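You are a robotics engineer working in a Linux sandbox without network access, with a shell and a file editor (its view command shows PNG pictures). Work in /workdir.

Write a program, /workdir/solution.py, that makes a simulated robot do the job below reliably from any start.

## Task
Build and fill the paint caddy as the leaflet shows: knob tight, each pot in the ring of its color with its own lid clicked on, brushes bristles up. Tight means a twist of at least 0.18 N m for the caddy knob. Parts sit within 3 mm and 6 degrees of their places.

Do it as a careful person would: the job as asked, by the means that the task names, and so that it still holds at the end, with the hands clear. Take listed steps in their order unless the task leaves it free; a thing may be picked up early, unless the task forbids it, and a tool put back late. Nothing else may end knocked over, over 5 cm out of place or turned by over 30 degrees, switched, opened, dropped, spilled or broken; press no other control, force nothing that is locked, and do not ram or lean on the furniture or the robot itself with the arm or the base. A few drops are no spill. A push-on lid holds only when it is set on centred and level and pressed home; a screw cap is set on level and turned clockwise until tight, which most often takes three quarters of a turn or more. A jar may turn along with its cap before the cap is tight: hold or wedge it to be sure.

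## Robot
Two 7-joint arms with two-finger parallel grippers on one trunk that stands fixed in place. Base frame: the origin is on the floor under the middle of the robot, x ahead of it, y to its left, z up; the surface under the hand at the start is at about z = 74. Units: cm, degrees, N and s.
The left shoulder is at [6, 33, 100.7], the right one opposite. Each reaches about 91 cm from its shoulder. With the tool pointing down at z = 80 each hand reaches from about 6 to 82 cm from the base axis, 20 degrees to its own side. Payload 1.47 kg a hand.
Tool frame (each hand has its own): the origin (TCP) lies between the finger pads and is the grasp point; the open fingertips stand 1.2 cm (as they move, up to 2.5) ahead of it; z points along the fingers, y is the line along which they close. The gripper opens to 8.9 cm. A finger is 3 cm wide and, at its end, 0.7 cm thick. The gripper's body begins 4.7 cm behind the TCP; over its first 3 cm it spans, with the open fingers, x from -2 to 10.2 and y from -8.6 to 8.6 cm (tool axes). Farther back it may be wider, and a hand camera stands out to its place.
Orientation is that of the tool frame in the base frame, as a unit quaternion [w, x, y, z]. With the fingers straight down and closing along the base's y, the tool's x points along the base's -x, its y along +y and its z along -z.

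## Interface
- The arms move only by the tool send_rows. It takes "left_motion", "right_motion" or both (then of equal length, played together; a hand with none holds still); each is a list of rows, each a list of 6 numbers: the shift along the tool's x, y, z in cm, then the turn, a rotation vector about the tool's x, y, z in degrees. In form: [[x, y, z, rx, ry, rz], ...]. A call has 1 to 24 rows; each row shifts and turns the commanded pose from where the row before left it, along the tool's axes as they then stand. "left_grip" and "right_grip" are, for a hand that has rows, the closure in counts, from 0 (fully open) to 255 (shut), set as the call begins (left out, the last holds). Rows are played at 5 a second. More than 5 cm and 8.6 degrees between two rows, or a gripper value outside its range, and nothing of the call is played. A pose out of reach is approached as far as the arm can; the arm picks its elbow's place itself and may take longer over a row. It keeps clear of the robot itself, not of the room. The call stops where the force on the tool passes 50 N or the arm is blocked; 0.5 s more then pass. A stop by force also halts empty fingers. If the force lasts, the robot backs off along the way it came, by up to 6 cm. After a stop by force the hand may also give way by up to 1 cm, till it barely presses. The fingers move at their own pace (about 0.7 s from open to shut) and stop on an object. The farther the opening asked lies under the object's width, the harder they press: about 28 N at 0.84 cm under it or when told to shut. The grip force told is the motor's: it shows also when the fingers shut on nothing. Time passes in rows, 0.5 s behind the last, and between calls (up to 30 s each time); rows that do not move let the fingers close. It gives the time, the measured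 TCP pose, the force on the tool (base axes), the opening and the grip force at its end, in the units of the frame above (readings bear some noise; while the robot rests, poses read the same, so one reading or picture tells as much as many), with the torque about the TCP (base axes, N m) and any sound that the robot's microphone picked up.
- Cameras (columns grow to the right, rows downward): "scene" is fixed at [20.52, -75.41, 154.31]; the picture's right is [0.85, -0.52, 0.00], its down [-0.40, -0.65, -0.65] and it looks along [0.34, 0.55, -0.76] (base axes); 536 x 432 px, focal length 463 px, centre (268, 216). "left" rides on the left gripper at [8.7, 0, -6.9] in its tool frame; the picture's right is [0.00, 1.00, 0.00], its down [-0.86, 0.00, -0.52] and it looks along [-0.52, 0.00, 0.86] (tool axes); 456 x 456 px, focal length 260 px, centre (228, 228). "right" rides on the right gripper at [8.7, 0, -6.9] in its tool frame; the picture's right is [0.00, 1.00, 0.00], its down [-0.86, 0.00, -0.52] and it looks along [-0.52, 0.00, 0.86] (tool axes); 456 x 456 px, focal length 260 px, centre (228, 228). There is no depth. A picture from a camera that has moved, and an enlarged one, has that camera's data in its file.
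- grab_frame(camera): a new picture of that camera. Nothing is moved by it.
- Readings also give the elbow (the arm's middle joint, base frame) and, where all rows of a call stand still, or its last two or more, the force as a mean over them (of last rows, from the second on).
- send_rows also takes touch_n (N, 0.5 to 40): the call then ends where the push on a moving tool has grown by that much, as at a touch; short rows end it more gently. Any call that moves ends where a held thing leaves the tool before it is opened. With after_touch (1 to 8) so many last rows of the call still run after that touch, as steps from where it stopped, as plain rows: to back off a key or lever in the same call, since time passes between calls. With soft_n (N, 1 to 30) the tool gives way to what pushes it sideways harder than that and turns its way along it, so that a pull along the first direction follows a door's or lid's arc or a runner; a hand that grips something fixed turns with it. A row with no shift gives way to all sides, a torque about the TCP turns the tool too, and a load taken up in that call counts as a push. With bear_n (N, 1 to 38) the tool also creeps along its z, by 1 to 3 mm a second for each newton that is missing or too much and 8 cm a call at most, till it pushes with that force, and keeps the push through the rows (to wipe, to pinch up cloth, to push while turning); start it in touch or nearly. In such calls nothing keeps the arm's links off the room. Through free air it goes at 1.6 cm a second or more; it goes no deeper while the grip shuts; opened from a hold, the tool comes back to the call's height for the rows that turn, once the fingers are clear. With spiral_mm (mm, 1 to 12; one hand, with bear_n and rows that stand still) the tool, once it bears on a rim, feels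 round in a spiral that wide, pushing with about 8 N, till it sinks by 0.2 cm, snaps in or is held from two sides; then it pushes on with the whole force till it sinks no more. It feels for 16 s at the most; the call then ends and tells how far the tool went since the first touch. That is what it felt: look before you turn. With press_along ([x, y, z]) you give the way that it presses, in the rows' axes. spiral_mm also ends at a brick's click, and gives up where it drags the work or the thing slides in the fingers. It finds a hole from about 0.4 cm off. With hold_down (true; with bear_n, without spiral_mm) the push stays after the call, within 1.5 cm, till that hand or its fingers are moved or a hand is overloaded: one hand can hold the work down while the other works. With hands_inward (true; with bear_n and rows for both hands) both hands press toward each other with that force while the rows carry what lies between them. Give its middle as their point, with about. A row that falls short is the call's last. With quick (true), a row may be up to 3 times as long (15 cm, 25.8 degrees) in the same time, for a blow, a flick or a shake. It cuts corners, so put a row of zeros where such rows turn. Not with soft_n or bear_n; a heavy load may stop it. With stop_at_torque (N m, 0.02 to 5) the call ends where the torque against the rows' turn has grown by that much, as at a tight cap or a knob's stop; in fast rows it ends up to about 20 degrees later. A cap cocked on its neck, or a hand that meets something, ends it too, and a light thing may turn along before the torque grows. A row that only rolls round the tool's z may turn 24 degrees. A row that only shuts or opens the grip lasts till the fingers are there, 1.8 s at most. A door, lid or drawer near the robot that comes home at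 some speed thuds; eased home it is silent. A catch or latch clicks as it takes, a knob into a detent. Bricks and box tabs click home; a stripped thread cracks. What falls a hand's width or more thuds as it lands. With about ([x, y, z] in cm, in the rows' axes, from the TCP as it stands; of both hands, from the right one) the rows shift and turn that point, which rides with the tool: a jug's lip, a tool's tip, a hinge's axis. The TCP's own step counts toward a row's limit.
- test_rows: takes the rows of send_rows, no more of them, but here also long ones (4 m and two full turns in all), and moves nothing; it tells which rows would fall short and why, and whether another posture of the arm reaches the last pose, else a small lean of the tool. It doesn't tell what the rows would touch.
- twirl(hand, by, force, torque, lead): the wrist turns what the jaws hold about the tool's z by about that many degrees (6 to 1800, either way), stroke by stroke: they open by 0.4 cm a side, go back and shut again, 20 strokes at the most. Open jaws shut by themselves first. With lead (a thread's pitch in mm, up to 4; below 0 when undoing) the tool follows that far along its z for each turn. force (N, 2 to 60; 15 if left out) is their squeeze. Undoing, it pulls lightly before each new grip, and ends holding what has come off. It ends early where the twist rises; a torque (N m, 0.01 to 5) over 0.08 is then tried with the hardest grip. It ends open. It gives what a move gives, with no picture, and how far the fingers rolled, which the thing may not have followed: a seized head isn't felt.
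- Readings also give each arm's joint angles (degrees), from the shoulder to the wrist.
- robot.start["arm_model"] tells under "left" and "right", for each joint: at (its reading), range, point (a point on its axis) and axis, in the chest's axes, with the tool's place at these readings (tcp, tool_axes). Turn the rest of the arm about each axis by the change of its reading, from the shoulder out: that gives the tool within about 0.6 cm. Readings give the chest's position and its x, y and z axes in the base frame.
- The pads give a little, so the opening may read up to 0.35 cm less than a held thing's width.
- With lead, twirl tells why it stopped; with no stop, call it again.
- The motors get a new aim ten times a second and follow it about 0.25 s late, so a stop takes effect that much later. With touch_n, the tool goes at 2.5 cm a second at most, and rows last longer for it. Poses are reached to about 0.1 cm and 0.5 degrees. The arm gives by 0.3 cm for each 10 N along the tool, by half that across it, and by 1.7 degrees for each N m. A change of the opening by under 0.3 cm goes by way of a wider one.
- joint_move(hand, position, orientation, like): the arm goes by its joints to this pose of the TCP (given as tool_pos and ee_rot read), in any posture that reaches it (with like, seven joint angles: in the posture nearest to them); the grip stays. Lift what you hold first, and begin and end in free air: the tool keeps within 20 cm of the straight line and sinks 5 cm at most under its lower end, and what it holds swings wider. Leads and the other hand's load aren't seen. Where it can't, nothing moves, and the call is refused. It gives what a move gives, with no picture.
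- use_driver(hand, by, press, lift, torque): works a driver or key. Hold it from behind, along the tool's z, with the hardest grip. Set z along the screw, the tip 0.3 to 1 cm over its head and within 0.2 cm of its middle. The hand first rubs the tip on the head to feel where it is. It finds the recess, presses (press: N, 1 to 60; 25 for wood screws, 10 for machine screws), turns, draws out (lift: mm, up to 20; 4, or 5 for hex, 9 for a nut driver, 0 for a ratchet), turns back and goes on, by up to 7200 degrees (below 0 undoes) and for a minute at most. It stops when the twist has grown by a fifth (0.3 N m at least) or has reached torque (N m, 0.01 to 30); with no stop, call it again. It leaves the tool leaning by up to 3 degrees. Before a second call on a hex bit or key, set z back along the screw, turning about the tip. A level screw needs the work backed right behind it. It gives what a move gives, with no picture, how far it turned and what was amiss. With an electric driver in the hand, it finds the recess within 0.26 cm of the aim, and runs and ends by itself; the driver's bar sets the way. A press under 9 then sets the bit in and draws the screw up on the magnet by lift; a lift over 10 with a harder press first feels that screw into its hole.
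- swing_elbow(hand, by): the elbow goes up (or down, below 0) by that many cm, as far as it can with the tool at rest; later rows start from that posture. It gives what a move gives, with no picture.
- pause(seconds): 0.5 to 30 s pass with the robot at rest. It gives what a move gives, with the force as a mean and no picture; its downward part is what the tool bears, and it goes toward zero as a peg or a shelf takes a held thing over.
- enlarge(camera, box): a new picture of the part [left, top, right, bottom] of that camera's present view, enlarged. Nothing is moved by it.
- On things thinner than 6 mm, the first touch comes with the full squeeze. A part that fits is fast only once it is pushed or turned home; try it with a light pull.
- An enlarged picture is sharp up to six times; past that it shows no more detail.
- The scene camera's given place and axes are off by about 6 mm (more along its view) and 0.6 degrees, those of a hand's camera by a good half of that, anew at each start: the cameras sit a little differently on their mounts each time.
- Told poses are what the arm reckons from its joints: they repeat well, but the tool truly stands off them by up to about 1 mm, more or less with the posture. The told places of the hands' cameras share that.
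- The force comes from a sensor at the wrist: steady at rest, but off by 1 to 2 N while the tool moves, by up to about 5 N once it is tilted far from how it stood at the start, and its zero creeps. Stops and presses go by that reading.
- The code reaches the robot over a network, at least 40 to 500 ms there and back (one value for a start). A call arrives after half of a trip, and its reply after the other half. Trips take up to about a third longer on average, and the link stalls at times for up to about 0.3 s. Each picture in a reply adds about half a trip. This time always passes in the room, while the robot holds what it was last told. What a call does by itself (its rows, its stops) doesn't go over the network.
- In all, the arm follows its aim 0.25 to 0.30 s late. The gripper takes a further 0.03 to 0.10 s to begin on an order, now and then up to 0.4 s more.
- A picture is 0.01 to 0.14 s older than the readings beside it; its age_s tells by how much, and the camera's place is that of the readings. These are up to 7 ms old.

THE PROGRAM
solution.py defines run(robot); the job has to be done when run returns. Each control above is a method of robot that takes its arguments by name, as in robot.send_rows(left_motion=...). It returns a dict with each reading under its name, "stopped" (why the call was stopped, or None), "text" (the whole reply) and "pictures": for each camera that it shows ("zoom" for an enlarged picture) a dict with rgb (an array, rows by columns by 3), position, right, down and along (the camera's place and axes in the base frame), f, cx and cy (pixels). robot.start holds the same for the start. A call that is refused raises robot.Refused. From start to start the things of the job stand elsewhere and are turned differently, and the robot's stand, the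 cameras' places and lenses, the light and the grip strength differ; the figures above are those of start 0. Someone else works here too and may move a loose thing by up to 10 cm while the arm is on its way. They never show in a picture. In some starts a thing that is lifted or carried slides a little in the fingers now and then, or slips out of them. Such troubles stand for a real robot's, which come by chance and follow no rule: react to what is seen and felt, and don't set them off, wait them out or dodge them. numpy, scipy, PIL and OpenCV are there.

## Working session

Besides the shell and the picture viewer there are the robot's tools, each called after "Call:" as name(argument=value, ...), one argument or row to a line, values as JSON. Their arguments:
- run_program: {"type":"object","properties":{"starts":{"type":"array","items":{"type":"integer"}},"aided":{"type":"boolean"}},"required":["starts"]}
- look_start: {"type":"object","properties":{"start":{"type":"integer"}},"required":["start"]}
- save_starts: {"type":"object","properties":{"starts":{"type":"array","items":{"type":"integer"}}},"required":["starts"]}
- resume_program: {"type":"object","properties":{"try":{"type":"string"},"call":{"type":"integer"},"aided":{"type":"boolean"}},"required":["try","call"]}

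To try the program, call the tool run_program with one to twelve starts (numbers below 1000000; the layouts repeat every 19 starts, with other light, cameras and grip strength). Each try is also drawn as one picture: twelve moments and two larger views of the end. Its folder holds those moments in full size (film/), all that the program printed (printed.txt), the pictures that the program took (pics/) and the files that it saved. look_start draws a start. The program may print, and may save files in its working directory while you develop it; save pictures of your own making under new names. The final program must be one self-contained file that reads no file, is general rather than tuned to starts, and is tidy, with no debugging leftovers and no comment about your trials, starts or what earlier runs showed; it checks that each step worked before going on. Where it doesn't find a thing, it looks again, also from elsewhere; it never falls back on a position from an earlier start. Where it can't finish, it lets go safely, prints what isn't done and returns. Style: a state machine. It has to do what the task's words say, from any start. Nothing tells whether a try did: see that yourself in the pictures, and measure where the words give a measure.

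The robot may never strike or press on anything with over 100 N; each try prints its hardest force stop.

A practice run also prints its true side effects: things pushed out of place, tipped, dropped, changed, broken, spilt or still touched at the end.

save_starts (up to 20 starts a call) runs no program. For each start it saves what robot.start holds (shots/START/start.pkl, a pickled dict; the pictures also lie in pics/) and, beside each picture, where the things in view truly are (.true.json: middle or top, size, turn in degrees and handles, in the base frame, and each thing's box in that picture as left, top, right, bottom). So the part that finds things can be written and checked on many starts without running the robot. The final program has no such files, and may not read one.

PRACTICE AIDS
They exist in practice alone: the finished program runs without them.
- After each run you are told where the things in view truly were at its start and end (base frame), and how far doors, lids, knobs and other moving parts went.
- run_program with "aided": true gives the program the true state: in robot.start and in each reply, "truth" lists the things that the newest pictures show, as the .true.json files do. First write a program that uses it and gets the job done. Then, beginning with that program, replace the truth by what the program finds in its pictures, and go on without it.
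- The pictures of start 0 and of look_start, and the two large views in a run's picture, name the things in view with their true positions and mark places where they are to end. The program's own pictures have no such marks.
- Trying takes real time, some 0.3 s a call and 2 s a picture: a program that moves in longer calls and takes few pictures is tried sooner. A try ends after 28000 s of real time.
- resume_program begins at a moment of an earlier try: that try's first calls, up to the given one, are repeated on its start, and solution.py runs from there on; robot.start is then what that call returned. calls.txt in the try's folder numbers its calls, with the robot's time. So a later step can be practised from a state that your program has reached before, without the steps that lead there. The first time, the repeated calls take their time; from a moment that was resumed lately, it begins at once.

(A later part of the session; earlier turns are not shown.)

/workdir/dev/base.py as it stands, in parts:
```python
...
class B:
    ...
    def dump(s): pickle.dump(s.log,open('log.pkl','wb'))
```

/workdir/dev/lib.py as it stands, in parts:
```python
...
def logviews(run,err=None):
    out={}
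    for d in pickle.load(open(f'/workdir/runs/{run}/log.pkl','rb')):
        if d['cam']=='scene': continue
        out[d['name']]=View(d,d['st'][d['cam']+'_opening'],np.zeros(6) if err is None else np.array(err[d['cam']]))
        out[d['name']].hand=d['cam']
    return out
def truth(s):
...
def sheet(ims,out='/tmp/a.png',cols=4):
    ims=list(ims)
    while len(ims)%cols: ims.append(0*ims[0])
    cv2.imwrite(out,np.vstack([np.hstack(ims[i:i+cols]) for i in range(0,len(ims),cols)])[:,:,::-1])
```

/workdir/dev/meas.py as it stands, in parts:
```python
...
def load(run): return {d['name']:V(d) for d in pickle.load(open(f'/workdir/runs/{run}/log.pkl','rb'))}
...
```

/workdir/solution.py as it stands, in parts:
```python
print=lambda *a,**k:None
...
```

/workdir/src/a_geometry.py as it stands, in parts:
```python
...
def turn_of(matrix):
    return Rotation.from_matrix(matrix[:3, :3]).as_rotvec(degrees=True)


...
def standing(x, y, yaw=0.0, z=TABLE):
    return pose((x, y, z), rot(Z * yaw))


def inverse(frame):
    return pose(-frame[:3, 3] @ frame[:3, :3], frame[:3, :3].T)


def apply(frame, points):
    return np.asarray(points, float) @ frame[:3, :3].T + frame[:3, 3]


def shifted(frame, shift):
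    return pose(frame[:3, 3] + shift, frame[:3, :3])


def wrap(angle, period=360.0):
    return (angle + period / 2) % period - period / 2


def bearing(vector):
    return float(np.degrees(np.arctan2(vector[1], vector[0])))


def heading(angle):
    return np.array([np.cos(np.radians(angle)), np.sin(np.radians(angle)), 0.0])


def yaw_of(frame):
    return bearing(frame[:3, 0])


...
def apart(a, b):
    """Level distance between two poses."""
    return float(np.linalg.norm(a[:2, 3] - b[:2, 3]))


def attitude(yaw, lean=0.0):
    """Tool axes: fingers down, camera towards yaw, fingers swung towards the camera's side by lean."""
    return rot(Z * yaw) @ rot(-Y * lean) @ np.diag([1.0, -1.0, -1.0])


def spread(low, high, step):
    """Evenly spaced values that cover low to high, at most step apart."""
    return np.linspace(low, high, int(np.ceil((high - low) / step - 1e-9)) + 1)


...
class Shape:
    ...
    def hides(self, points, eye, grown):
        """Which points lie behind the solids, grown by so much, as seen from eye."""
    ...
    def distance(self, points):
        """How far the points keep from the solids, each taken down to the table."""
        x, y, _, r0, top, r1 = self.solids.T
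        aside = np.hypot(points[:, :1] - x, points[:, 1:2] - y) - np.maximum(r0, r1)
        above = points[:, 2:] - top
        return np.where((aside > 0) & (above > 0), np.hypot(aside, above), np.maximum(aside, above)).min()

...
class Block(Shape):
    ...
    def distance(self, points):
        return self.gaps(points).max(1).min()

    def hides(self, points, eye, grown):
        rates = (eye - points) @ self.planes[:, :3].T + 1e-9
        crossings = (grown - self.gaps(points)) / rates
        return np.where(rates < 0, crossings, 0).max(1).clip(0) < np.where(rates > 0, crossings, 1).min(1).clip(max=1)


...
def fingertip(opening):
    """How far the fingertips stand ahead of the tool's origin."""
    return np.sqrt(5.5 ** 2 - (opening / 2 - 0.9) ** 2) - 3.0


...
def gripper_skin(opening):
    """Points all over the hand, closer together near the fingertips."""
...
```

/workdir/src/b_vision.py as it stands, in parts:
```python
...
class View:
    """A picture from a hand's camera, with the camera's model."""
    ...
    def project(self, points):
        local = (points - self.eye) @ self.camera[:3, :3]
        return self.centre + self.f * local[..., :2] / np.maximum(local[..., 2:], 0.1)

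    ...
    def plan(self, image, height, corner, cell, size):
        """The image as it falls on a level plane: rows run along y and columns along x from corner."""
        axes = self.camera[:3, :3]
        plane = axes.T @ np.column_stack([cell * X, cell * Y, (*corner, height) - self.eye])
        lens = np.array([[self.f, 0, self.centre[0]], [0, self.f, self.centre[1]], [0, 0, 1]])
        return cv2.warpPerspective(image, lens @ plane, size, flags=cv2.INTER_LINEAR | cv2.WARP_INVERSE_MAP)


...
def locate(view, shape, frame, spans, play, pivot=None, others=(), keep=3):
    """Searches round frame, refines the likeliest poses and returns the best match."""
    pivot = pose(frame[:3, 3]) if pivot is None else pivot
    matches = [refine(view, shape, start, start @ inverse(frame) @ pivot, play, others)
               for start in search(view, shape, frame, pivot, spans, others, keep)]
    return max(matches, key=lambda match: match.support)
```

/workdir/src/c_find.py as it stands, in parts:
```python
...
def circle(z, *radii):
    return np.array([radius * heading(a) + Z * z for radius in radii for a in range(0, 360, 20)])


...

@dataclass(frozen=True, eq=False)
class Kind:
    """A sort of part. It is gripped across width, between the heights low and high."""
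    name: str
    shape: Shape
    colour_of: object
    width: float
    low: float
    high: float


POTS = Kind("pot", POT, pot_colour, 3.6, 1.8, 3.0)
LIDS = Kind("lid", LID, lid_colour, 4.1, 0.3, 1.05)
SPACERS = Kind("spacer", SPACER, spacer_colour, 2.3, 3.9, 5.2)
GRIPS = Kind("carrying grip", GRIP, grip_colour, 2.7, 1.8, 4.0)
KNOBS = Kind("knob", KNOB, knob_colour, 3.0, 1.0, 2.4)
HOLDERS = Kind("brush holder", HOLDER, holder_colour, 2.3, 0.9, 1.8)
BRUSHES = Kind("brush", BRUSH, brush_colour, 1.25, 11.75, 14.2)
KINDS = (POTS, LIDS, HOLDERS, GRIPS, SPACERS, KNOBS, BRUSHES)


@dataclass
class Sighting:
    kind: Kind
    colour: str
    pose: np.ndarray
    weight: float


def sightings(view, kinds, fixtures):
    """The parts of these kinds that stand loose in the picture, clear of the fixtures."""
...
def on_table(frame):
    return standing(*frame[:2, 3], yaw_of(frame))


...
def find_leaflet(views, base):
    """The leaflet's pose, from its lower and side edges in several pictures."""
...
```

```bash
cd /workdir && python3 - <<'EOF'
p='src/c_find.py'; s=open(p).read()
a=s.index('@dataclass(frozen=True, eq=False)\nclass Kind'); b=s.index('@dataclass\nclass Sighting')
s=s[:a]+'''@dataclass(frozen=True, eq=False)
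class Kind:
    """A sort of part. It is gripped across width, between its heights low and high.

    On its way onto the base its underside meets something at the heights in gates and ends at seat.
    """
    name: str
    shape: Shape
    colour_of: object
    width: float
    low: float
    high: float
    gates: tuple
    seat: float


SPACERS = Kind("spacer", SPACER, spacer_colour, 2.3, 3.9, 5.2, (STUD_TOP, POST_TOP), DECK)
HOLDERS = Kind("brush holder", HOLDER, holder_colour, 2.3, 0.9, 1.8, (STUD_TOP, POST_TOP), 7.0)
GRIPS = Kind("carrying grip", GRIP, grip_colour, 2.7, 1.8, 4.0, (STUD_TOP, POST_TOP), 8.8)
KNOBS = Kind("knob", KNOB, knob_colour, 3.0, 1.0, 2.4, (STUD_TOP,), 12.8)
POTS = Kind("pot", POT, pot_colour, 3.6, 1.8, 3.0, (RING_TOP,), DECK)
LIDS = Kind("lid", LID, lid_colour, 4.1, 0.3, 1.05, (5.6,), 4.9)
BRUSHES = Kind("brush", BRUSH, brush_colour, 1.25, 11.75, 14.2, (7.7, SOCKET_TOP), 1.85)
STEPS = (SPACERS, HOLDERS, GRIPS, KNOBS, POTS, LIDS, BRUSHES)           # in the leaflet's order
LOOSE_KINDS = (POTS, LIDS, HOLDERS, GRIPS, SPACERS, KNOBS)              # the least mistakable first


'''+s[b:]
s+='''

def mount_error_from(views, base):
    """How far a hand's camera sits off its told place, from its pictures of the base."""
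    matches = [(view, locate(view, BASE, base, (2, 2, 0, 0, 0, 6), (1, 1, 1, 1, 1, 3))) for view in views]
    seen = [(view.told, inverse(view.camera) @ match.pose) for view, match in matches if match.support > 0.55]
    if len(seen) < 2:
        return None

    def misfit(guess):
        back, error = inverse(standing(*guess[6:])), pose(guess[:3], rot(guess[3:6]))
        rests = [back @ told @ error @ local for told, local in seen]
        return np.concatenate([np.r_[rest[:3, 3] / 0.05, turn_of(rest) / 0.12] for rest in rests]
                              + [guess[:6] / 0.35, [(guess[9] - TABLE) / 0.1]])

    return least_squares(misfit, np.r_[np.zeros(6), base[:2, 3], yaw_of(base), TABLE]).x[:6]
'''
open(p,'w').write(s)
EOF
cat > src/d_bench.py <<'EOF'


# ------------------------------------------------------------------------- what is on the table

@dataclass(eq=False)
class Thing:
    """Its place is given on its carrier, if it has one, and is None while it is not known."""
    shape: Shape
    place: np.ndarray = None
    carrier: "Thing" = None

    @property
    def pose(self):
        return self.place if self.carrier is None else self.carrier.pose @ self.place


@dataclass(eq=False)
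class Part(Thing):
    kind: Kind = None
    colour: str = None
    failures: int = 0

    def __str__(self):
        return f"{self.colour} {self.kind.name}"


class Bench:
    """What is known of the things on the table."""

    def __init__(self):
        self.base, self.rack, self.leaflet = Thing(BASE), Thing(RACK), Thing(LEAFLET)
        colours = {SPACERS: ["grey"], HOLDERS: ["black"], GRIPS: ["brown"], KNOBS: ["gold"], POTS: HUES, LIDS: HUES}
        self.parts = [Part(kind.shape, kind=kind, colour=colour) for kind in colours for colour in colours[kind]]
        self.parts += [Part(BRUSH, pose((x, 0, RACK_FLOOR)), self.rack, BRUSHES, "teal") for x in RACK_HOLES]

    def obstacles(self, *left_out):
        things = [self.base, self.rack, self.leaflet, *self.parts]
        return [(thing.shape, thing.pose) for thing in things if thing.place is not None and thing not in left_out]

    def loose(self):
        return [part for part in self.parts if part.carrier is None]

    def seated(self):
        return [part for part in self.parts if part.carrier is self.base]

    def missing(self):
        """The parts that are not yet on the base, in the leaflet's order."""
        return [part for part in self.parts if part.carrier is not self.base]

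    def seats(self, part):
        """The free places for a part, in the base's frame."""
        if part.kind is BRUSHES:
            taken = [other.place for other in self.seated() if other.kind is BRUSHES]
            seats = [pose((*socket, part.kind.seat)) for socket in SOCKETS]
            return [seat for seat in seats if all(apart(seat, other) > 1 for other in taken)]
        return [pose((*RINGS.get(part.colour, (0, 0)), part.kind.seat))]

    def note(self, views):
        """Brings the places of the loose parts up to date with these pictures."""
        loose = self.loose()
        kinds, fixtures = [k for k in LOOSE_KINDS if any(part.kind is k for part in loose)], self.obstacles(*loose)
        groups = []
        for sighting in sorted((s for view in views for s in sightings(view, kinds, fixtures)), key=lambda s: -s.weight):
            for group in groups:
                if (group.kind, group.colour) == (sighting.kind, sighting.colour) and apart(group.pose, sighting.pose) < 2:
                    group.weight += sighting.weight
                    break
            else:
                groups.append(sighting)
        unseen = {(part.kind, part.colour): part for part in loose}
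        for group in sorted(groups, key=lambda g: -g.weight):
            part = unseen.get((group.kind, group.colour))
            if part is None or part.place is not None and apart(part.place, group.pose) > 13:
                continue
            if all(other is part or other.place is None or
                   apart(other.place, group.pose) > min(other.shape.radius + part.shape.radius, 4.5) for other in loose):
                part.place = group.pose
                del unseen[group.kind, group.colour]
EOF
cat > src/e_plan.py <<'EOF'


# ------------------------------------------------------------------------------------ planning

LEANS = (0, 10, -10, 20, -20, 30, 40)
PICK_GAP, RELEASE_GAP = 1.6, 1.0        # how much wider than a part the jaws are opened
CRUISE = 7.5                            # the least height over the table on the way


class Arm:
    """The reach and the bulk of one arm; side is 1 for the left and -1 for the right."""
    FLANGE, WRIST_OFFSET, STRETCH = 24.7, 7.6, 64.8
    FOREARM = np.array(list(itertools.product(np.arange(-5, 30, 1.4), np.arange(-10, 10.1, 1.4), [-6.5])))

    def __init__(self, side):
        self.side, self.shoulder = side, np.array([6.0, 33.0 * side, 100.7])

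    def wrist(self, tool):
        """Where the wrist is, and by how much the camera is rolled from pointing away from the shoulder."""
        inward = (self.shoulder - tool[:3, 3]) @ tool[:3, :3]
        return apply(tool, self.WRIST_OFFSET * heading(bearing(inward)) - self.FLANGE * Z), bearing(-inward)

    def strain(self, tool):
        """0 for an easy pose, growing towards the arm's limits and infinite beyond them."""
        wrist, roll = self.wrist(tool)
        slack, across = self.STRETCH - np.linalg.norm(wrist - self.shoulder), -self.side * tool[1, 3]
        if slack < 0.6 or abs(roll) > 152 or across > 28:
            return np.inf
        return 1.5 / slack + (roll / 150) ** 4 + max(across, 0) / 25

    def body(self, tool, opening):
        """Points on the hand and on the forearm's underside."""
        wrist, _ = self.wrist(tool)
        back = (self.shoulder - wrist) / np.linalg.norm(self.shoulder - wrist)
        forearm = wrist + self.FOREARM @ np.array([back, heading(bearing(back) + 90), Z])
        return np.vstack([apply(tool, gripper_skin(round(opening, 1))), forearm])

    def sweep(self, start, goal, vias, height):
        """Poses on one level from over start to over goal. The camera never swings past the shoulder."""
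        ends = []
        for tool in (start, goal):
            yaw = bearing(tool[:3, 1]) + 90
            lean = bearing((-tool[2, 2], tool[:3, 2] @ heading(yaw)))
            ends.append(np.array([wrap(yaw - bearing(tool[:3, 3] - self.shoulder)), lean]))
        corners = np.array([start[:2, 3], *vias, goal[:2, 3]])
        marks = np.cumsum(np.r_[0, np.linalg.norm(np.diff(corners, axis=0), axis=1) + 1e-6])
        poses = []
        for share in spread(0, 1, 1 / max(marks[-1] / 2.5, *abs(ends[1] - ends[0]) / 6, 1)):
            position = np.array([*(np.interp(share * marks[-1], marks, column) for column in corners.T), height])
            roll, lean = ends[0] + share * (ends[1] - ends[0])
            poses.append(pose(position, attitude(bearing(position - self.shoulder) + roll, lean)))
        return poses

    def route(self, start, goal, opening, obstacles, load=np.zeros((0, 3))):
        """The level part of a short and roomy way up, over and down; load is points in the tool's frame."""
        hang = max(-(np.vstack([gripper_skin(round(opening, 1)), load]) @ tool[2, :3]).min() for tool in (start, goal))
        lowest = TABLE + CRUISE + hang
        heights = [*(lowest + np.arange(0, 26, 2.5)), *(z for z in (start[2, 3], goal[2, 3]) if z > lowest)]
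        rings = [[end[:2, 3] + 11 * heading(angle)[:2] for angle in range(0, 360, 45)] for end in (start, goal)]
        detours = [[]] + [[via] for via in rings[0] + rings[1]] + [list(pair) for pair in itertools.product(*rings)]
        ways = []
        for vias, height in itertools.product(detours, heights):
            length = np.linalg.norm(np.diff([start[:2, 3], *vias, goal[:2, 3]], axis=0), axis=1).sum()
            ways.append((length + 6 * len(vias) + abs(height - start[2, 3]) + abs(height - goal[2, 3]) + 0.3 * height, vias, height))
        best, least = None, np.inf
        for length, vias, height in sorted(ways, key=lambda way: way[0]):
            if length >= least:
                break
            poses = self.sweep(start, goal, vias, height)
            if all(self.strain(tool) < np.inf for tool in poses[1:-1] + [p for p in (poses[0], poses[-1]) if height > min(start[2, 3], goal[2, 3])]):
                points = np.vstack([np.vstack([self.body(tool, opening), apply(tool, load)]) for tool in poses])
                room = clearance(points, obstacles, 3.5)
                if room > 0.7 and length + 8 * (3.5 / room - 1) < least:
                    best, least = poses, length + 8 * (3.5 / room - 1)
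        return best


def clearance(points, obstacles, enough):
    """How far the points keep from the obstacles, up to enough."""
    least = enough
    for shape, frame in obstacles:
        near = points[points[:, 2] < frame[2, 3] + shape.height + least]
        near = near[np.hypot(*(near[:, :2] - frame[:2, 3]).T) < shape.radius + least]
        if len(near):
            least = min(least, shape.distance(apply(inverse(frame), near)))
    return least


def grasp_of(kind, lean):
    """The tool's pose in the frame of a part, whose axis crosses the middle of the pads' overlap."""
    slope, depth, side = np.tan(np.radians(abs(lean))), (kind.high - kind.low) / 2, 1 if lean >= 0 else -1
    front = min(depth / max(slope, 1e-9), 3.0 * np.hypot(1, slope) - depth * slope)
    lowest_corner = np.array([-side * (front - depth * slope) / 2, 0, kind.low])
    axes = attitude(0, lean)
    return pose(lowest_corner - axes @ (-side * 1.5, 0, fingertip(kind.width)), axes)


def release_height(kind, grasp):
    """How high over the base a part's underside is when it is let go: the palm must stay over the stud."""
    if kind.gates[0] != STUD_TOP:
        return kind.seat
    stud = apply(inverse(grasp), Z * (STUD_TOP - kind.seat))
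    return kind.seat + max(0.0, (4.1 + stud[2]) / grasp[2, 2])


def turns(frame, shape):
    """The poses in which a shape looks as it does in frame."""
    return [frame @ standing(0, 0, yaw, 0) for yaw in range(0, 360, shape.period or 10)]


def best_stance(arm, kind, grasp, frames, opening, obstacles, top):
    """Cost and index of the part's pose among frames that suits the arm best; it is to be lifted to top."""
    tools = [frame @ grasp for frame in frames]
    strains = [arm.strain(tool) + 0.5 * arm.strain(shifted(tool, Z * (top - frame[2, 3]))) for tool, frame in zip(tools, frames)]
    least, best = np.inf, None
    for index in np.argsort(strains):
        if strains[index] >= least:
            break
        room = clearance(arm.body(tools[index], opening), obstacles, 2.0)
        if room > 0.15:
            face = apply(frames[index], circle(kind.high, kind.width / 2))
            eye = (tools[index] @ CAMERA)[:3, 3] + 3 * Z
            hidden = np.any([shape.hides(apply(inverse(f), face), apply(inverse(f), eye), 0) for shape, f in obstacles
                             if apart(f, frames[index]) < shape.radius + 12] or [[False]], axis=0).mean()
            cost = strains[index] + (2.0 / room - 1) + 4 * hidden
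            if cost < least:
                least, best = cost, index
    return least, best


@dataclass
class Plan:
    """One move of a part: from start to a place on a carrier (or on the table), held with grasp."""
    cost: float
    part: Part
    hand: Arm
    grasp: np.ndarray
    start: np.ndarray
    place: np.ndarray
    carrier: Thing


def best_pick(bench, arm, part, grasp, frame):
    frames = turns(frame, part.shape)
    cost, index = best_stance(arm, part.kind, grasp, frames, part.kind.width + PICK_GAP, bench.obstacles(part), TABLE + CRUISE + 2)
    return cost, None if index is None else frames[index]


def best_seat(bench, arm, part, grasp):
    kind, base = part.kind, bench.base.pose
    seats = [turned for seat in bench.seats(part) for turned in turns(seat, part.shape)]
    frames = [shifted(base @ seat, Z * (release_height(kind, grasp) - kind.seat)) for seat in seats]
    top = TABLE + max(kind.gates[0] + 2.5, CRUISE + 2)
    cost, index = best_stance(arm, kind, grasp, frames, kind.width + RELEASE_GAP, bench.obstacles(part), top)
    return cost, None if index is None else seats[index]


def direct_plans(bench, arms, part, frame):
    """The ways to take a part from frame straight to its seat, the best first."""
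    plans = []
    for arm, lean in itertools.product(arms, (0,) if part.kind is KNOBS else LEANS):
        grasp = grasp_of(part.kind, lean)
        pick_cost, start = best_pick(bench, arm, part, grasp, frame)
        if start is not None:
            seat_cost, seat = best_seat(bench, arm, part, grasp)
            if seat is not None:
                plans.append(Plan(pick_cost + seat_cost + abs(lean) / 25, part, arm, grasp, start, seat, bench.base))
    return sorted(plans, key=lambda plan: plan.cost)
EOF
cat > /tmp/t4.py <<'EOF'
exec(open('/workdir/dev/lib.py').read())
L={}
for r in sorted(glob.glob('/workdir/runs/01[01]_start*')):
    t0=time.time()
    s=int(r.split('start')[1]); D=logviews(os.path.basename(r)); T=truth(s); vs=list(D.values())
    B=Bench(); q=lambda m:m.support*m.seen
    B.base.place=on_table(max(filter(None,map(find_base,vs)),key=q).pose)
    B.rack.place=on_table(max(filter(None,map(find_rack,vs)),key=q).pose)
    B.leaflet.place=find_leaflet([v for n,v in D.items() if n[-2:] in('1a','1b','2a','2b')],B.base.pose)
    B.note(vs)
    print(s,round(time.time()-t0),'missing',[str(p) for p in B.parts if p.place is None])
    L[s]=dict(base=B.base.place,rack=B.rack.place,leaflet=B.leaflet.place,parts=[p.place for p in B.parts])
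pickle.dump(L,open('/workdir/dev/layouts.pkl','wb'))
EOF
python3 /tmp/t4.py
```

```text
0 19 missing []
1 18 missing []
2 18 missing []
3 18 missing []
10 20 missing []
11 20 missing []
13 20 missing []
14 19 missing []
15 20 missing []
17 20 missing []
4 20 missing []
5 19 missing []
6 20 missing []
7 20 missing []
8 20 missing []
9 20 missing []
```

```bash
cd /workdir && cat > /tmp/t7.py <<'EOF'
exec(open('/workdir/dev/lib.py').read())
L=pickle.load(open('/workdir/dev/layouts.pkl','rb'))
arms=[Arm(1),Arm(-1)]
def lean_of(g): return round(bearing((-g[2,2],g[0,2])))
for s in map(int,sys.argv[1:]):
    d=L[s]; B=Bench(); B.base.place,B.rack.place,B.leaflet.place=d['base'],d['rack'],d['leaflet']
    for p,f in zip(B.parts,d['parts']): p.place=f
    t0=time.time(); out=[]
    while B.missing():
        kind=B.missing()[0].kind; cands=[p for p in B.missing() if p.kind is kind]
        plans=sorted((pl for p in cands for pl in direct_plans(B,arms,p,p.pose)[:1]),key=lambda p:p.cost)
        if not plans:
            p=cands[0]
            pk=[(a.side,l) for a in arms for l in LEANS if best_pick(B,a,p,grasp_of(kind,l),p.pose)[1] is not None]
            st=[(a.side,l) for a in arms for l in LEANS if best_seat(B,a,p,grasp_of(kind,l))[1] is not None]
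            out.append(f'\n    !!{p} at {p.pose[:2,3].round()} pick {pk} seat {st}\n'); p.place,p.carrier=B.seats(p)[0],B.base; continue
        pl=plans[0]; p=pl.part
        goal=shifted(B.base.pose@pl.place,Z*(kind.gates[0]+2.5-kind.seat))@pl.grasp
        r=pl.hand.route(pl.start@pl.grasp,goal,kind.width,B.obstacles(p),apply(inverse(pl.grasp),p.shape.skin))
        out.append(f"{p.colour[0]+kind.name[0]}{'LR'[pl.hand.side<0]}{lean_of(pl.grasp)}:{pl.cost:.1f}"+(f"/{r[0][2,3]-pl.grasp[2,3]-TABLE:.0f}" if r else '/NOROUTE'))
        p.place,p.carrier=pl.place,B.base
    print(s,B.base.pose[:2,3].round(),round(time.time()-t0),'s',' '.join(out),flush=True)
EOF
(python3 /tmp/t7.py 0 1 2 3 4 5 6 7 > /tmp/o1.txt 2>&1 & python3 /tmp/t7.py 8 9 10 11 13 14 15 17 > /tmp/o2.txt 2>&1; wait); cat /tmp/o1.txt /tmp/o2.txt
```

```text
0 [60. -6.] 25 s gsR0:3.2/18 bbL0:2.8/18 bcL10:1.8/18 gkL0:2.0/18 ppL10:2.1/10 bpL10:2.1/10 ypR10:2.2/10 rpL10:3.4/10 opL0:3.6/10 gpL30:4.3/8 plR0:1.7/18 olR0:1.7/10 ylR0:1.8/10 blR0:2.0/10 rlR0:2.0/12 glR0:3.7/20 tbR0:4.8/10 tbR0:4.8/22 tbR0:4.9/10 tbR0:5.0/10
1 [63. -2.] 23 s gsR0:3.2/18 bbL0:2.4/18 bcL10:1.5/18 
    !!gold knob at [76.  2.] pick [(1, 20), (1, -20), (1, 30), (1, 40), (-1, 20), (-1, 30), (-1, 40)] seat [(1, 0), (1, 10), (1, -10), (1, 20), (1, -20), (1, 30), (1, 40), (-1, 0), (-1, 10), (-1, -10), (-1, 20), (-1, -20), (-1, 30), (-1, 40)]
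 ppL10:2.1/10 rpL0:2.2/8 bpL10:2.4/10 opL0:2.9/10 gpL-10:6.0/10 ypL-10:7.5/13 plL0:1.7/10 ylR0:1.8/10 rlR0:2.0/10 olR0:2.1/20 blR-10:4.2/12 glR-10:5.9/12 tbR0:4.8/10 tbR0:5.0/10 tbR0:5.2/10 tbR0:6.2/10
2 [ 62. -12.] 22 s gsL10:4.5/18 bbR0:3.3/18 bcR0:1.5/18 
    !!gold knob at [82. 20.] pick [(1, 20), (1, -20), (1, 30), (1, 40)] seat [(1, 10), (1, -10), (1, 20), (1, -20), (1, 30), (1, 40), (-1, 0), (-1, 10), (-1, -10), (-1, 20), (-1, -20), (-1, 30), (-1, 40)]
 bpR0:2.4/10 ppL10:2.6/10 opR10:2.6/10 rpL10:3.3/10 ypR20:4.1/10 gpR40:6.4/10 olR0:1.7/10 ylR0:1.7/10 blR0:1.9/18 rlR0:2.0/10 glR0:2.3/18 plR20:2.9/18 tbR0:5.0/10 tbR0:5.1/10 tbR0:5.3/10 tbR0:5.7/10
3 [ 61. -13.] 23 s gsR0:3.0/18 bbL20:4.6/18 bcL20:2.9/18 gkR0:1.8/18 ppR0:2.4/10 bpL10:2.9/10 rpL10:3.0/8 gpR0:3.8/10 opR20:4.2/10 
    !!yellow pot at [70. 26.] pick [(1, 0), (1, 10), (1, -10), (1, 20), (1, -20), (1, 30), (1, 40)] seat [(-1, 0), (-1, 10), (-1, -10), (-1, 20), (-1, -20), (-1, 30), (-1, 40)]
 plR0:1.7/18 olR0:1.7/10 ylR0:1.8/10 blR0:1.8/10 glR0:2.3/10 rlR40:3.1/10 tbR0:4.9/10 tbR0:5.0/10 tbR0:5.1/10 tbR0:5.3/10
4 [57.  3.] 30 s gsL0:3.2/18 bbL30:4.1/18 bcL0:1.1/18 gkL0:0.9/18 rpL0:2.0/10 bpL10:2.0/10 ppL10:2.1/10 opL0:2.3/10 gpL-10:2.5/8 ypL0:2.5/10 plL0:1.6/10 ylR0:1.7/10 olR0:2.2/10 glR0:2.7/18 rlL20:2.8/18 blR0:2.9/18 tbR0:4.8/10 tbR0:5.0/10 tbR0:5.3/10 tbR0:5.5/10
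5 [62.  1.] 29 s gsL10:3.7/18 bbL0:2.1/18 bcL0:1.3/18 gkL0:1.1/18 bpL10:2.0/10 gpL0:2.1/8 ppL10:2.3/10 ypL0:2.7/10 rpL0:3.5/10 opR0:3.9/10 plR0:1.6/10 blR0:2.1/12 rlR0:2.1/10 olR0:2.6/12 glR0:3.2/10 ylL0:3.9/18 tbR0:4.9/20 tbR0:5.3/10 tbR0:5.5/10 tbR10:10.8/10
6 [ 60. -11.] 28 s gsR0:3.0/18 bbR0:2.6/18 bcL10:2.2/18 
    !!gold knob at [68. 23.] pick [(1, 0), (1, 10), (1, -10), (1, 20), (1, -20), (1, 30), (1, 40), (-1, 40)] seat [(1, 10), (1, -10), (1, 20), (1, -20), (1, 30), (1, 40), (-1, 0), (-1, 10), (-1, -10), (-1, 20), (-1, -20), (-1, 30), (-1, 40)]
 ppL10:2.4/10 bpL10:2.4/10 rpR0:2.5/10 gpR0:3.6/10 ypR40:6.8/18 opL-10:10.2/10 ylR0:1.8/15 blR0:1.8/10 rlR0:1.9/10 plR0:2.1/18 glR0:2.2/10 olR0:3.0/12 tbR0:4.7/10 tbR0:4.7/22 tbR0:4.8/20 tbR0:4.8/22
7 [60.  2.] 23 s gsL0:3.1/18 bbL0:2.3/18 bcL0:1.4/18 gkL0:1.0/18 ppL10:2.1/10 bpL10:2.1/10 rpL0:2.2/10 opL0:2.4/10 ypL0:3.0/10 gpL0:3.1/10 rlR0:2.1/10 plR0:2.3/10 glL0:2.6/18 ylR10:2.7/15 olR10:2.9/10 blR10:5.0/10 tbR0:4.8/20 tbR0:5.2/10 tbR0:5.3/10 tbL40:10.7/10
8 [62.  3.] 25 s gsL0:3.1/18 bbL0:2.0/18 bcL10:1.5/18 gkL0:1.5/18 ppL10:2.1/10 bpL10:2.2/10 rpL10:2.3/10 opL0:2.4/10 ypL0:3.4/10 gpL0:4.3/8 olR0:1.7/10 ylR0:2.0/12 plL0:2.0/12 rlR0:2.3/10 glL0:3.1/10 blR-20:21.7/NOROUTE tbR0:5.1/10 tbR0:5.8/10 tbR0:6.1/10 tbR10:11.1/10
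9 [56. -7.] 27 s gsR40:4.4/18 bbL0:2.6/18 bcL0:1.7/18 gkL0:1.5/18 ppL10:2.1/10 bpL10:2.1/10 rpL0:2.5/10 ypR10:2.7/10 opL10:4.8/10 gpL20:4.9/8 plR0:1.6/10 olR0:1.6/10 ylR0:1.6/10 blR0:1.9/20 rlR0:2.0/12 glR0:3.1/10 tbR0:4.6/20 tbR0:4.7/18 tbR0:4.7/22 tbR0:4.7/10
10 [59. -8.] 24 s gsL10:3.9/18 bbL0:2.8/18 bcL10:1.9/18 gkR0:1.3/18 ppL10:2.2/10 opR10:2.2/10 bpL10:2.3/10 rpR0:2.5/8 ypR10:3.1/10 gpL-10:6.5/10 plR0:1.6/12 ylR0:1.7/15 blR0:1.8/12 olR0:1.9/10 rlR0:1.9/10 glR0:2.5/10 tbR0:4.7/10 tbR0:4.8/22 tbR0:4.8/18 tbR0:4.8/10
11 [62.  1.] 21 s gsL0:3.2/18 bbL0:2.1/18 bcR20:2.2/18 gkL0:1.1/18 ppL10:2.1/10 bpL10:2.1/10 rpL30:3.5/8 opL10:3.8/10 gpL40:6.0/10 ypL-10:6.8/18 ylR0:1.8/10 plR0:2.2/12 rlR0:2.2/12 olR0:2.4/15 glR-10:3.7/10 blR10:5.4/18 tbR0:5.1/10 tbR0:5.5/10 tbR0:5.5/10 tbR10:10.8/10
13 [ 55. -10.] 24 s gsL0:4.0/18 bbL0:2.7/18 bcL10:1.9/18 
    !!gold knob at [79. 21.] pick [(1, 10), (1, -10), (1, 20), (1, -20), (1, 30), (1, 40)] seat [(1, 0), (1, 10), (1, -10), (1, 20), (1, -20), (1, 30), (1, 40), (-1, 0), (-1, 10), (-1, -10), (-1, 20), (-1, -20), (-1, 30), (-1, 40)]
 ppL10:2.3/10 bpL10:2.3/10 rpL10:3.0/10 opL0:3.4/10 gpL30:5.1/8 ypL-10:7.7/18 plR0:1.6/10 olR0:1.6/10 ylR0:1.6/10 blR0:1.7/12 rlR0:1.9/10 glR0:2.8/10 tbR0:4.7/10 tbR0:4.7/18 tbR0:4.7/22 tbR0:4.7/10
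14 [64. -3.] 20 s gsL40:4.2/18 bbL10:2.7/18 bcL10:1.7/18 gkL0:1.9/18 gpL0:2.2/8 ypL10:2.3/10 bpL0:3.0/10 opL10:3.9/10 
    !!red pot at [76. 25.] pick [(1, 0), (1, 10), (1, -10), (1, 20), (1, -20), (1, 30), (1, 40)] seat [(-1, 0), (-1, 10), (-1, -10), (-1, 20), (-1, -20), (-1, 30), (-1, 40)]
 
    !!purple pot at [70. 37.] pick [(1, 0), (1, 10), (1, -10), (1, 20), (1, -20), (1, 30), (1, 40)] seat [(-1, 0), (-1, 10), (-1, -10), (-1, 20), (-1, -20), (-1, 30), (-1, 40)]
 glR0:2.0/10 ylR0:2.4/18 blR10:3.1/10 rlR-10:3.4/12 olR-10:4.1/18 plR10:4.2/10 tbR0:4.9/20 tbR0:5.2/10 tbR0:5.3/10 tbR10:10.6/10
15 [67. -7.] 16 s gsR40:4.2/18 bbL20:3.9/18 bcL20:2.4/18 
    !!gold knob at [67. 24.] pick [(1, 0), (1, 10), (1, -10), (1, 20), (1, -20), (1, 30), (1, 40), (-1, 40)] seat [(1, 10), (1, -10), (1, 20), (1, -20), (1, 30), (1, 40), (-1, 0), (-1, 10), (-1, -10), (-1, 20), (-1, -20), (-1, 30), (-1, 40)]
 ppL10:2.3/10 opR10:2.5/10 rpL10:2.7/8 bpL10:3.5/10 
    !!yellow pot at [89. 19.] pick [(1, 40)] seat [(-1, 0), (-1, 10), (-1, -10), (-1, 20), (-1, -20)]
 
    !!green pot at [48. 30.] pick [(1, 0), (1, 10), (1, -10), (1, 20), (1, -20), (1, 30), (1, 40)] seat [(-1, -10)]
 plR0:1.9/18 rlR0:2.0/10 ylR0:2.1/12 glR10:4.6/12 
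    !!orange lid at [ 85. -37.] pick [] seat [(1, -20), (-1, 0), (-1, 10), (-1, -10), (-1, 20), (-1, -20), (-1, 30), (-1, 40)]
 
    !!blue lid at [ 86. -47.] pick [(-1, 30), (-1, 40)] seat [(1, 10), (1, -10), (1, 20), (1, -20), (1, 30), (1, 40), (-1, 10), (-1, -10), (-1, -20)]
 tbR0:5.2/10 tbR0:5.6/10 tbR10:6.3/10 tbR10:11.1/10
17 [ 67. -11.] 19 s gsR0:3.7/18 bbL30:4.5/18 bcR10:2.3/18 
    !!gold knob at [59. 34.] pick [(1, 0), (1, 10), (1, -10), (1, 20), (1, -20), (1, 30), (1, 40)] seat [(1, 20), (1, -20), (1, 30), (1, 40), (-1, 0), (-1, 10), (-1, -10), (-1, 20), (-1, -20), (-1, 30), (-1, 40)]
 gpL10:2.7/8 bpL10:2.8/10 rpR10:2.8/10 ppL10:3.5/10 
    !!orange pot at [80. 29.] pick [(1, 10), (1, -10), (1, 20), (1, -20), (1, 30), (1, 40)] seat [(-1, 0), (-1, -10)]
 
    !!yellow pot at [80.  5.] pick [(1, 20), (1, 30), (1, 40), (-1, 30), (-1, 40)] seat [(-1, -10)]
 plR0:1.6/12 rlR0:2.1/10 glR0:2.4/10 olR0:2.4/12 ylR10:4.2/12 
    !!blue lid at [ 85. -39.] pick [] seat [(1, 0), (1, 10), (1, -10), (1, 20), (1, -20), (1, 30), (1, 40), (-1, 0), (-1, 10), (-1, -10), (-1, 20), (-1, -20), (-1, 30), (-1, 40)]
 tbR0:4.8/10 tbR0:5.0/10 tbR0:5.3/10 tbR0:6.2/10
```

```bash
cd /workdir && cat > src/f_hand.py <<'EOF'


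# ------------------------------------------------------------------------------ moving a hand

class Trouble(Exception):
    """A step did not work."""


class Hand(Arm):
    """One arm of the robot with its gripper and camera."""
    STILL = [0.0] * 6

    def __init__(self, robot, name):
        super().__init__(1 if name == "left" else -1)
        self.robot, self.name, self.reply = robot, name, robot.start
        self.lens = robot.start["pictures"][name]
        self.mount_error = np.zeros(6)
        self.skew = np.eye(4)           # from the told poses of the tool to those that go with the pictures
        self.home = pose((38, 40 * self.side, 106), attitude(10 * self.side))

    def reading(self, name):
        return self.reply[f"{self.name}_{name}"]

    @property
    def told(self):
        w, x, y, z = self.reading("ee_rot")
        return pose(self.reading("tool_pos"), Rotation.from_quat((x, y, z, w)).as_matrix())

    @property
    def tool(self):
        return self.skew @ self.told

    @property
    def opening(self):
        return self.reading("opening")

    def is_at(self, goal, within, turned):
        rest = inverse(self.tool) @ goal
        return np.linalg.norm(rest[:3, 3]) < within and np.linalg.norm(turn_of(rest)) < turned

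    def send(self, rows, opening=None, **options):
        """Plays the rows and returns why they were stopped, if they were."""
        if opening is not None:
            options[f"{self.name}_grip"] = int(np.clip(round(255 * (1 - opening / FULL_OPENING)), 0, 255))
        for first in range(0, len(rows), 24):
            self.reply = self.robot.send_rows(**{f"{self.name}_motion": rows[first:first + 24]}, **options)
            if self.reply["stopped"]:
                return self.reply["stopped"]
        return None

    def rows_through(self, poses, step=3.0):
        rows, last = [], self.tool
        for goal in poses:
            shift, turn = goal[:3, 3] - last[:3, 3], turn_of(inverse(last) @ goal)
            count = int(max(np.linalg.norm(shift) / step, np.linalg.norm(turn) / 8)) + 1
            rows += [[*(shift @ last[:3, :3] @ rot(turn * k / count) / count).tolist(), *(turn / count).tolist()]
                     for k in range(count)]
            last = goal
        return rows

    def move(self, *poses, opening=None, step=3.0):
        """Goes through the poses in free air and comes to rest at the last."""
        stopped = self.send(self.rows_through(poses, step) + [self.STILL] * 2, opening)
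        if not stopped and not self.is_at(poses[-1], 0.3, 1.0):
            stopped = self.send(self.rows_through(poses[-1:], step) + [self.STILL] * 2)
        if stopped or not self.is_at(poses[-1], 0.6, 2.0):
            raise Trouble(f"the {self.name} hand did not get where it was sent ({stopped or 'it fell short'})")

    def feel(self, poses, force):
        """Goes through the poses, one to a row, and tells whether a touch ended that."""
        return bool(self.send(self.rows_through(poses) + [self.STILL], touch_n=force))

    def set_jaws(self, opening):
        self.send([self.STILL], opening)

    def unwind(self, goal):
        """Goes to a pose high over the table by the joints, into the posture with the elbow up."""
        x, y, z, w = Rotation.from_matrix(goal[:3, :3]).as_quat().tolist()
        self.reply = self.robot.joint_move(hand=self.name, position=goal[:3, 3].tolist(), orientation=[w, x, y, z],
                                           like=[22.0 * self.side, 0, 0, 110, 0, 70, 0])
        if not self.is_at(goal, 1.0, 3.0):
            self.move(goal)

    def look(self, points=None, box=None):
        """A new picture: the whole view, a box of it, or the part of it round some points."""
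        if points is not None:
            local = apply(inverse(self.tool @ CAMERA), points)
            size = self.lens["rgb"].shape[0]
            pixels = np.clip(self.lens["f"] * local[:, :2] / np.maximum(local[:, 2:], 1) + (self.lens["cx"], self.lens["cy"]), 0, size)
            side = int(np.clip(np.ptp(pixels, axis=0).max() + 24, size / 5, size))
            corner = np.clip((pixels.min(0) + pixels.max(0) - side) / 2, 0, size - side).astype(int).tolist()
            box = [*corner, corner[0] + side, corner[1] + side]
        if box is None:
            picture = self.robot.grab_frame(camera=self.name)["pictures"][self.name]
        else:
            picture = self.robot.enlarge(camera=self.name, box=box)["pictures"]["zoom"]
        view = View(picture, self.opening, self.mount_error)
        self.skew = view.tool @ inverse(self.told)
        return view
EOF
cat > dev/e5.py <<'EOF'
import pickle
def run(robot):
    L,R=Hand(robot,'left'),Hand(robot,'right')
    R.unwind(pose((45,-34,110),attitude(0,20))); L.unwind(pose((45,20,110),attitude(0,0)))
    out=[]
    R.move(pose((80,-36,100),attitude(0,25)))
    def shot(n):
        p=robot.grab_frame(camera='left')['pictures']['left']; R.reply=robot.pause(seconds=.5)
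        out.append((n,p,{k:v for k,v in R.reply.items() if k!='pictures'})); print(n,R.reading('joint angles'),R.reading('elbow'),R.wrist(R.tool))
    L.move(pose((56,12,112),attitude(45,-20)),pose((58,8,112),attitude(90,-59))); shot('side')
    R.move(pose((75,-36,100),attitude(0,20))); shot('side2')
    L.move(pose((58,8,104),attitude(90,-70))); shot('side3')
    R.move(pose((82,-36,100),attitude(0,25))); shot('side4')
    out.append(('scene',robot.grab_frame(camera='scene')['pictures']['scene'],out[-1][2]))
    pickle.dump((out,robot.start['arm_model']),open('log.pkl','wb'))
EOF
cat src/[a-f]_*.py dev/e5.py > solution.py
```

```text
(no output)
```

Call:
run_program(
  starts=[12],
)

```text
start 12: the program ran to its end; ended at 25 s after 16 calls; force stops 0; side effects: none; picture: runs/012_start12/film.png
truly, at the start (base frame, cm): caddy base middle [56.9, -9.2, 81.0], turned -91.0 degrees; red paint pot middle [47.6, 18.3, 75.9], turned -129.0 degrees; orange paint pot middle [42.3, 30.5, 75.9], turned -148.0 degrees; yellow paint pot middle [42.4, -2.1, 75.9], turned 15.0 degrees; green paint pot middle [55.3, 10.9, 75.9], turned 82.0 degrees; blue paint pot middle [30.6, 7.2, 75.9], turned 121.0 degrees; purple paint pot middle [61.5, 15.9, 75.9], turned 70.0 degrees; spacer tube middle [49.3, 9.9, 76.6], turned 66.0 degrees; brush holder middle [71.4, 19.7, 74.9], turned -70.0 degrees; carrying grip middle [69.3, 28.1, 76.0], turned 58.0 degrees; chubby brush middle [65.6, -24.5, 83.1], turned 92.0 degrees; chubby brush middle [65.8, -30.0, 83.1], turned 162.0 degrees; chubby brush middle [65.9, -35.5, 83.1], turned -128.0 degrees; chubby brush middle [66.1, -41.0, 83.1], turned -58.0 degrees; red pot lid middle [52.0, -25.0, 74.6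], turned 39.0 degrees; orange pot lid middle [34.0, -32.9, 74.6], turned 131.0 degrees
truly, at the end (base frame, cm): caddy base middle [56.9, -9.2, 81.0], turned -91.0 degrees; yellow paint pot middle [42.4, -2.1, 75.9], turned 15.0 degrees; blue paint pot middle [30.6, 7.2, 75.9], turned 121.0 degrees; chubby brush middle [65.6, -24.5, 83.1], turned 92.0 degrees; chubby brush middle [65.8, -30.0, 83.1], turned 162.0 degrees; chubby brush middle [65.9, -35.5, 83.1], turned -128.0 degrees; chubby brush middle [66.1, -41.0, 83.1], turned -58.0 degrees; red pot lid middle [52.0, -25.0, 74.6], turned 39.0 degrees; orange pot lid middle [34.0, -32.9, 74.6], turned 131.0 degrees; yellow pot lid middle [43.2, -34.7, 74.6], turned 34.0 degrees; green pot lid middle [42.9, -44.2, 74.6], turned -7.0 degrees; blue pot lid middle [57.1, -37.7, 74.6], turned 34.0 degrees; purple pot lid middle [51.8, -46.8, 74.6], turned 37.0 degrees; brush block middle [65.9, -32.8, 76.3], turned -88.0 degrees; caddy leaflet middle [88.7, -2.8, 87.3], turned -87.0 degrees
side [-0.6, 36.8, -3.0, 69.0, 4.1, 49.4, -4.9] [27.72, -33.49, 121.0] (array([ 62.72410306, -35.63914323, 119.24082815]), 2.883740199280984)
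side2 [-0.2, 28.4, -3.5, 80.0, 3.5, 51.6, -4.5] [24.52, -33.39, 124.01] (array([ 59.4152577 , -35.69159257, 120.57467493]), 2.5705917478680123)
side3 [-0.2, 28.4, -3.5, 80.0, 3.5, 51.6, -4.5] [24.52, -33.39, 124.01] (array([ 59.4152064 , -35.68276544, 120.57465421]), 2.561739813793767)
side4 [-0.5, 42.4, -3.3, 59.7, 3.4, 53.0, -3.8] [29.58, -33.51, 118.81] (array([ 64.68404221, -35.43535165, 119.20509776]), 2.336409070506524)
```

```bash
cd /workdir && cat > /tmp/t8.py <<'EOF'
exec(open('/workdir/dev/lib.py').read())
out,M=pickle.load(open('/workdir/runs/012_start12/log.pkl','rb')); m=M['right']
def fk(q):
    T=np.eye(4); P=[];A=[]
    for k in range(7):
        p,a=np.array(m['point'][k]),np.array(m['axis'][k])
        P.append(apply(T,p)+[0,0,100.69]);A.append(T[:3,:3]@a)
        T=T@pose(p)@pose(axes=rot(a*(q[k]-m['at'][k])))@pose(-p)
    return P,A
ims=[]
for n,p,r in out[:4]:
    v=View(p,8.89,np.array([-.234,.292,.466,-.009,-.114,-.234])); P,A=fk(r['right_joint angles']); print(P[4],P[3])
    k=2; im=cv2.resize(v.rgb,None,fx=k,fy=k,interpolation=cv2.INTER_CUBIC)
    def dot(q,c):
        u=(v.project(np.array(q))+.5)*k; cv2.circle(im,(int(u[0]),int(u[1])),1,c,-1)
    w=P[4]; b=np.array([6,-33,100.7])-w; b/=np.linalg.norm(b); up=np.cross(b,Y); up*=np.sign(up[2])
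    for a in range(0,360,6):
        for rr,c in((4,(0,255,0)),(6,(255,0,0))): dot(w+rr*(np.cos(np.radians(a))*X+np.sin(np.radians(a))*Z),c)
    for s in range(35): dot(w+s*b,(255,255,0)); dot(w+s*A[4],(0,0,255))
    R=Arm(-1); x,y,z,ww=r['right_ee_rot'][1:]+r['right_ee_rot'][:1]; tool=pose(r['right_tool_pos'],Rotation.from_quat((x,y,z,ww)).as_matrix())
    for q in apply(tool,gripper_skin(8.9))[::3]: dot(q,(255,0,255))
    ims.append(im[::-1,::-1][100:700].copy())
sheet(ims,cols=2)
EOF
python3 /tmp/t8.py
```

```text
[ 62.77 -35.39 119.17] [ 27.74 -33.5  121.01]
[ 59.43 -35.47 120.55] [ 24.54 -33.38 123.97]
[ 59.43 -35.47 120.55] [ 24.54 -33.38 123.97]
[ 64.7  -35.28 119.23] [ 29.62 -33.5  118.79]
```

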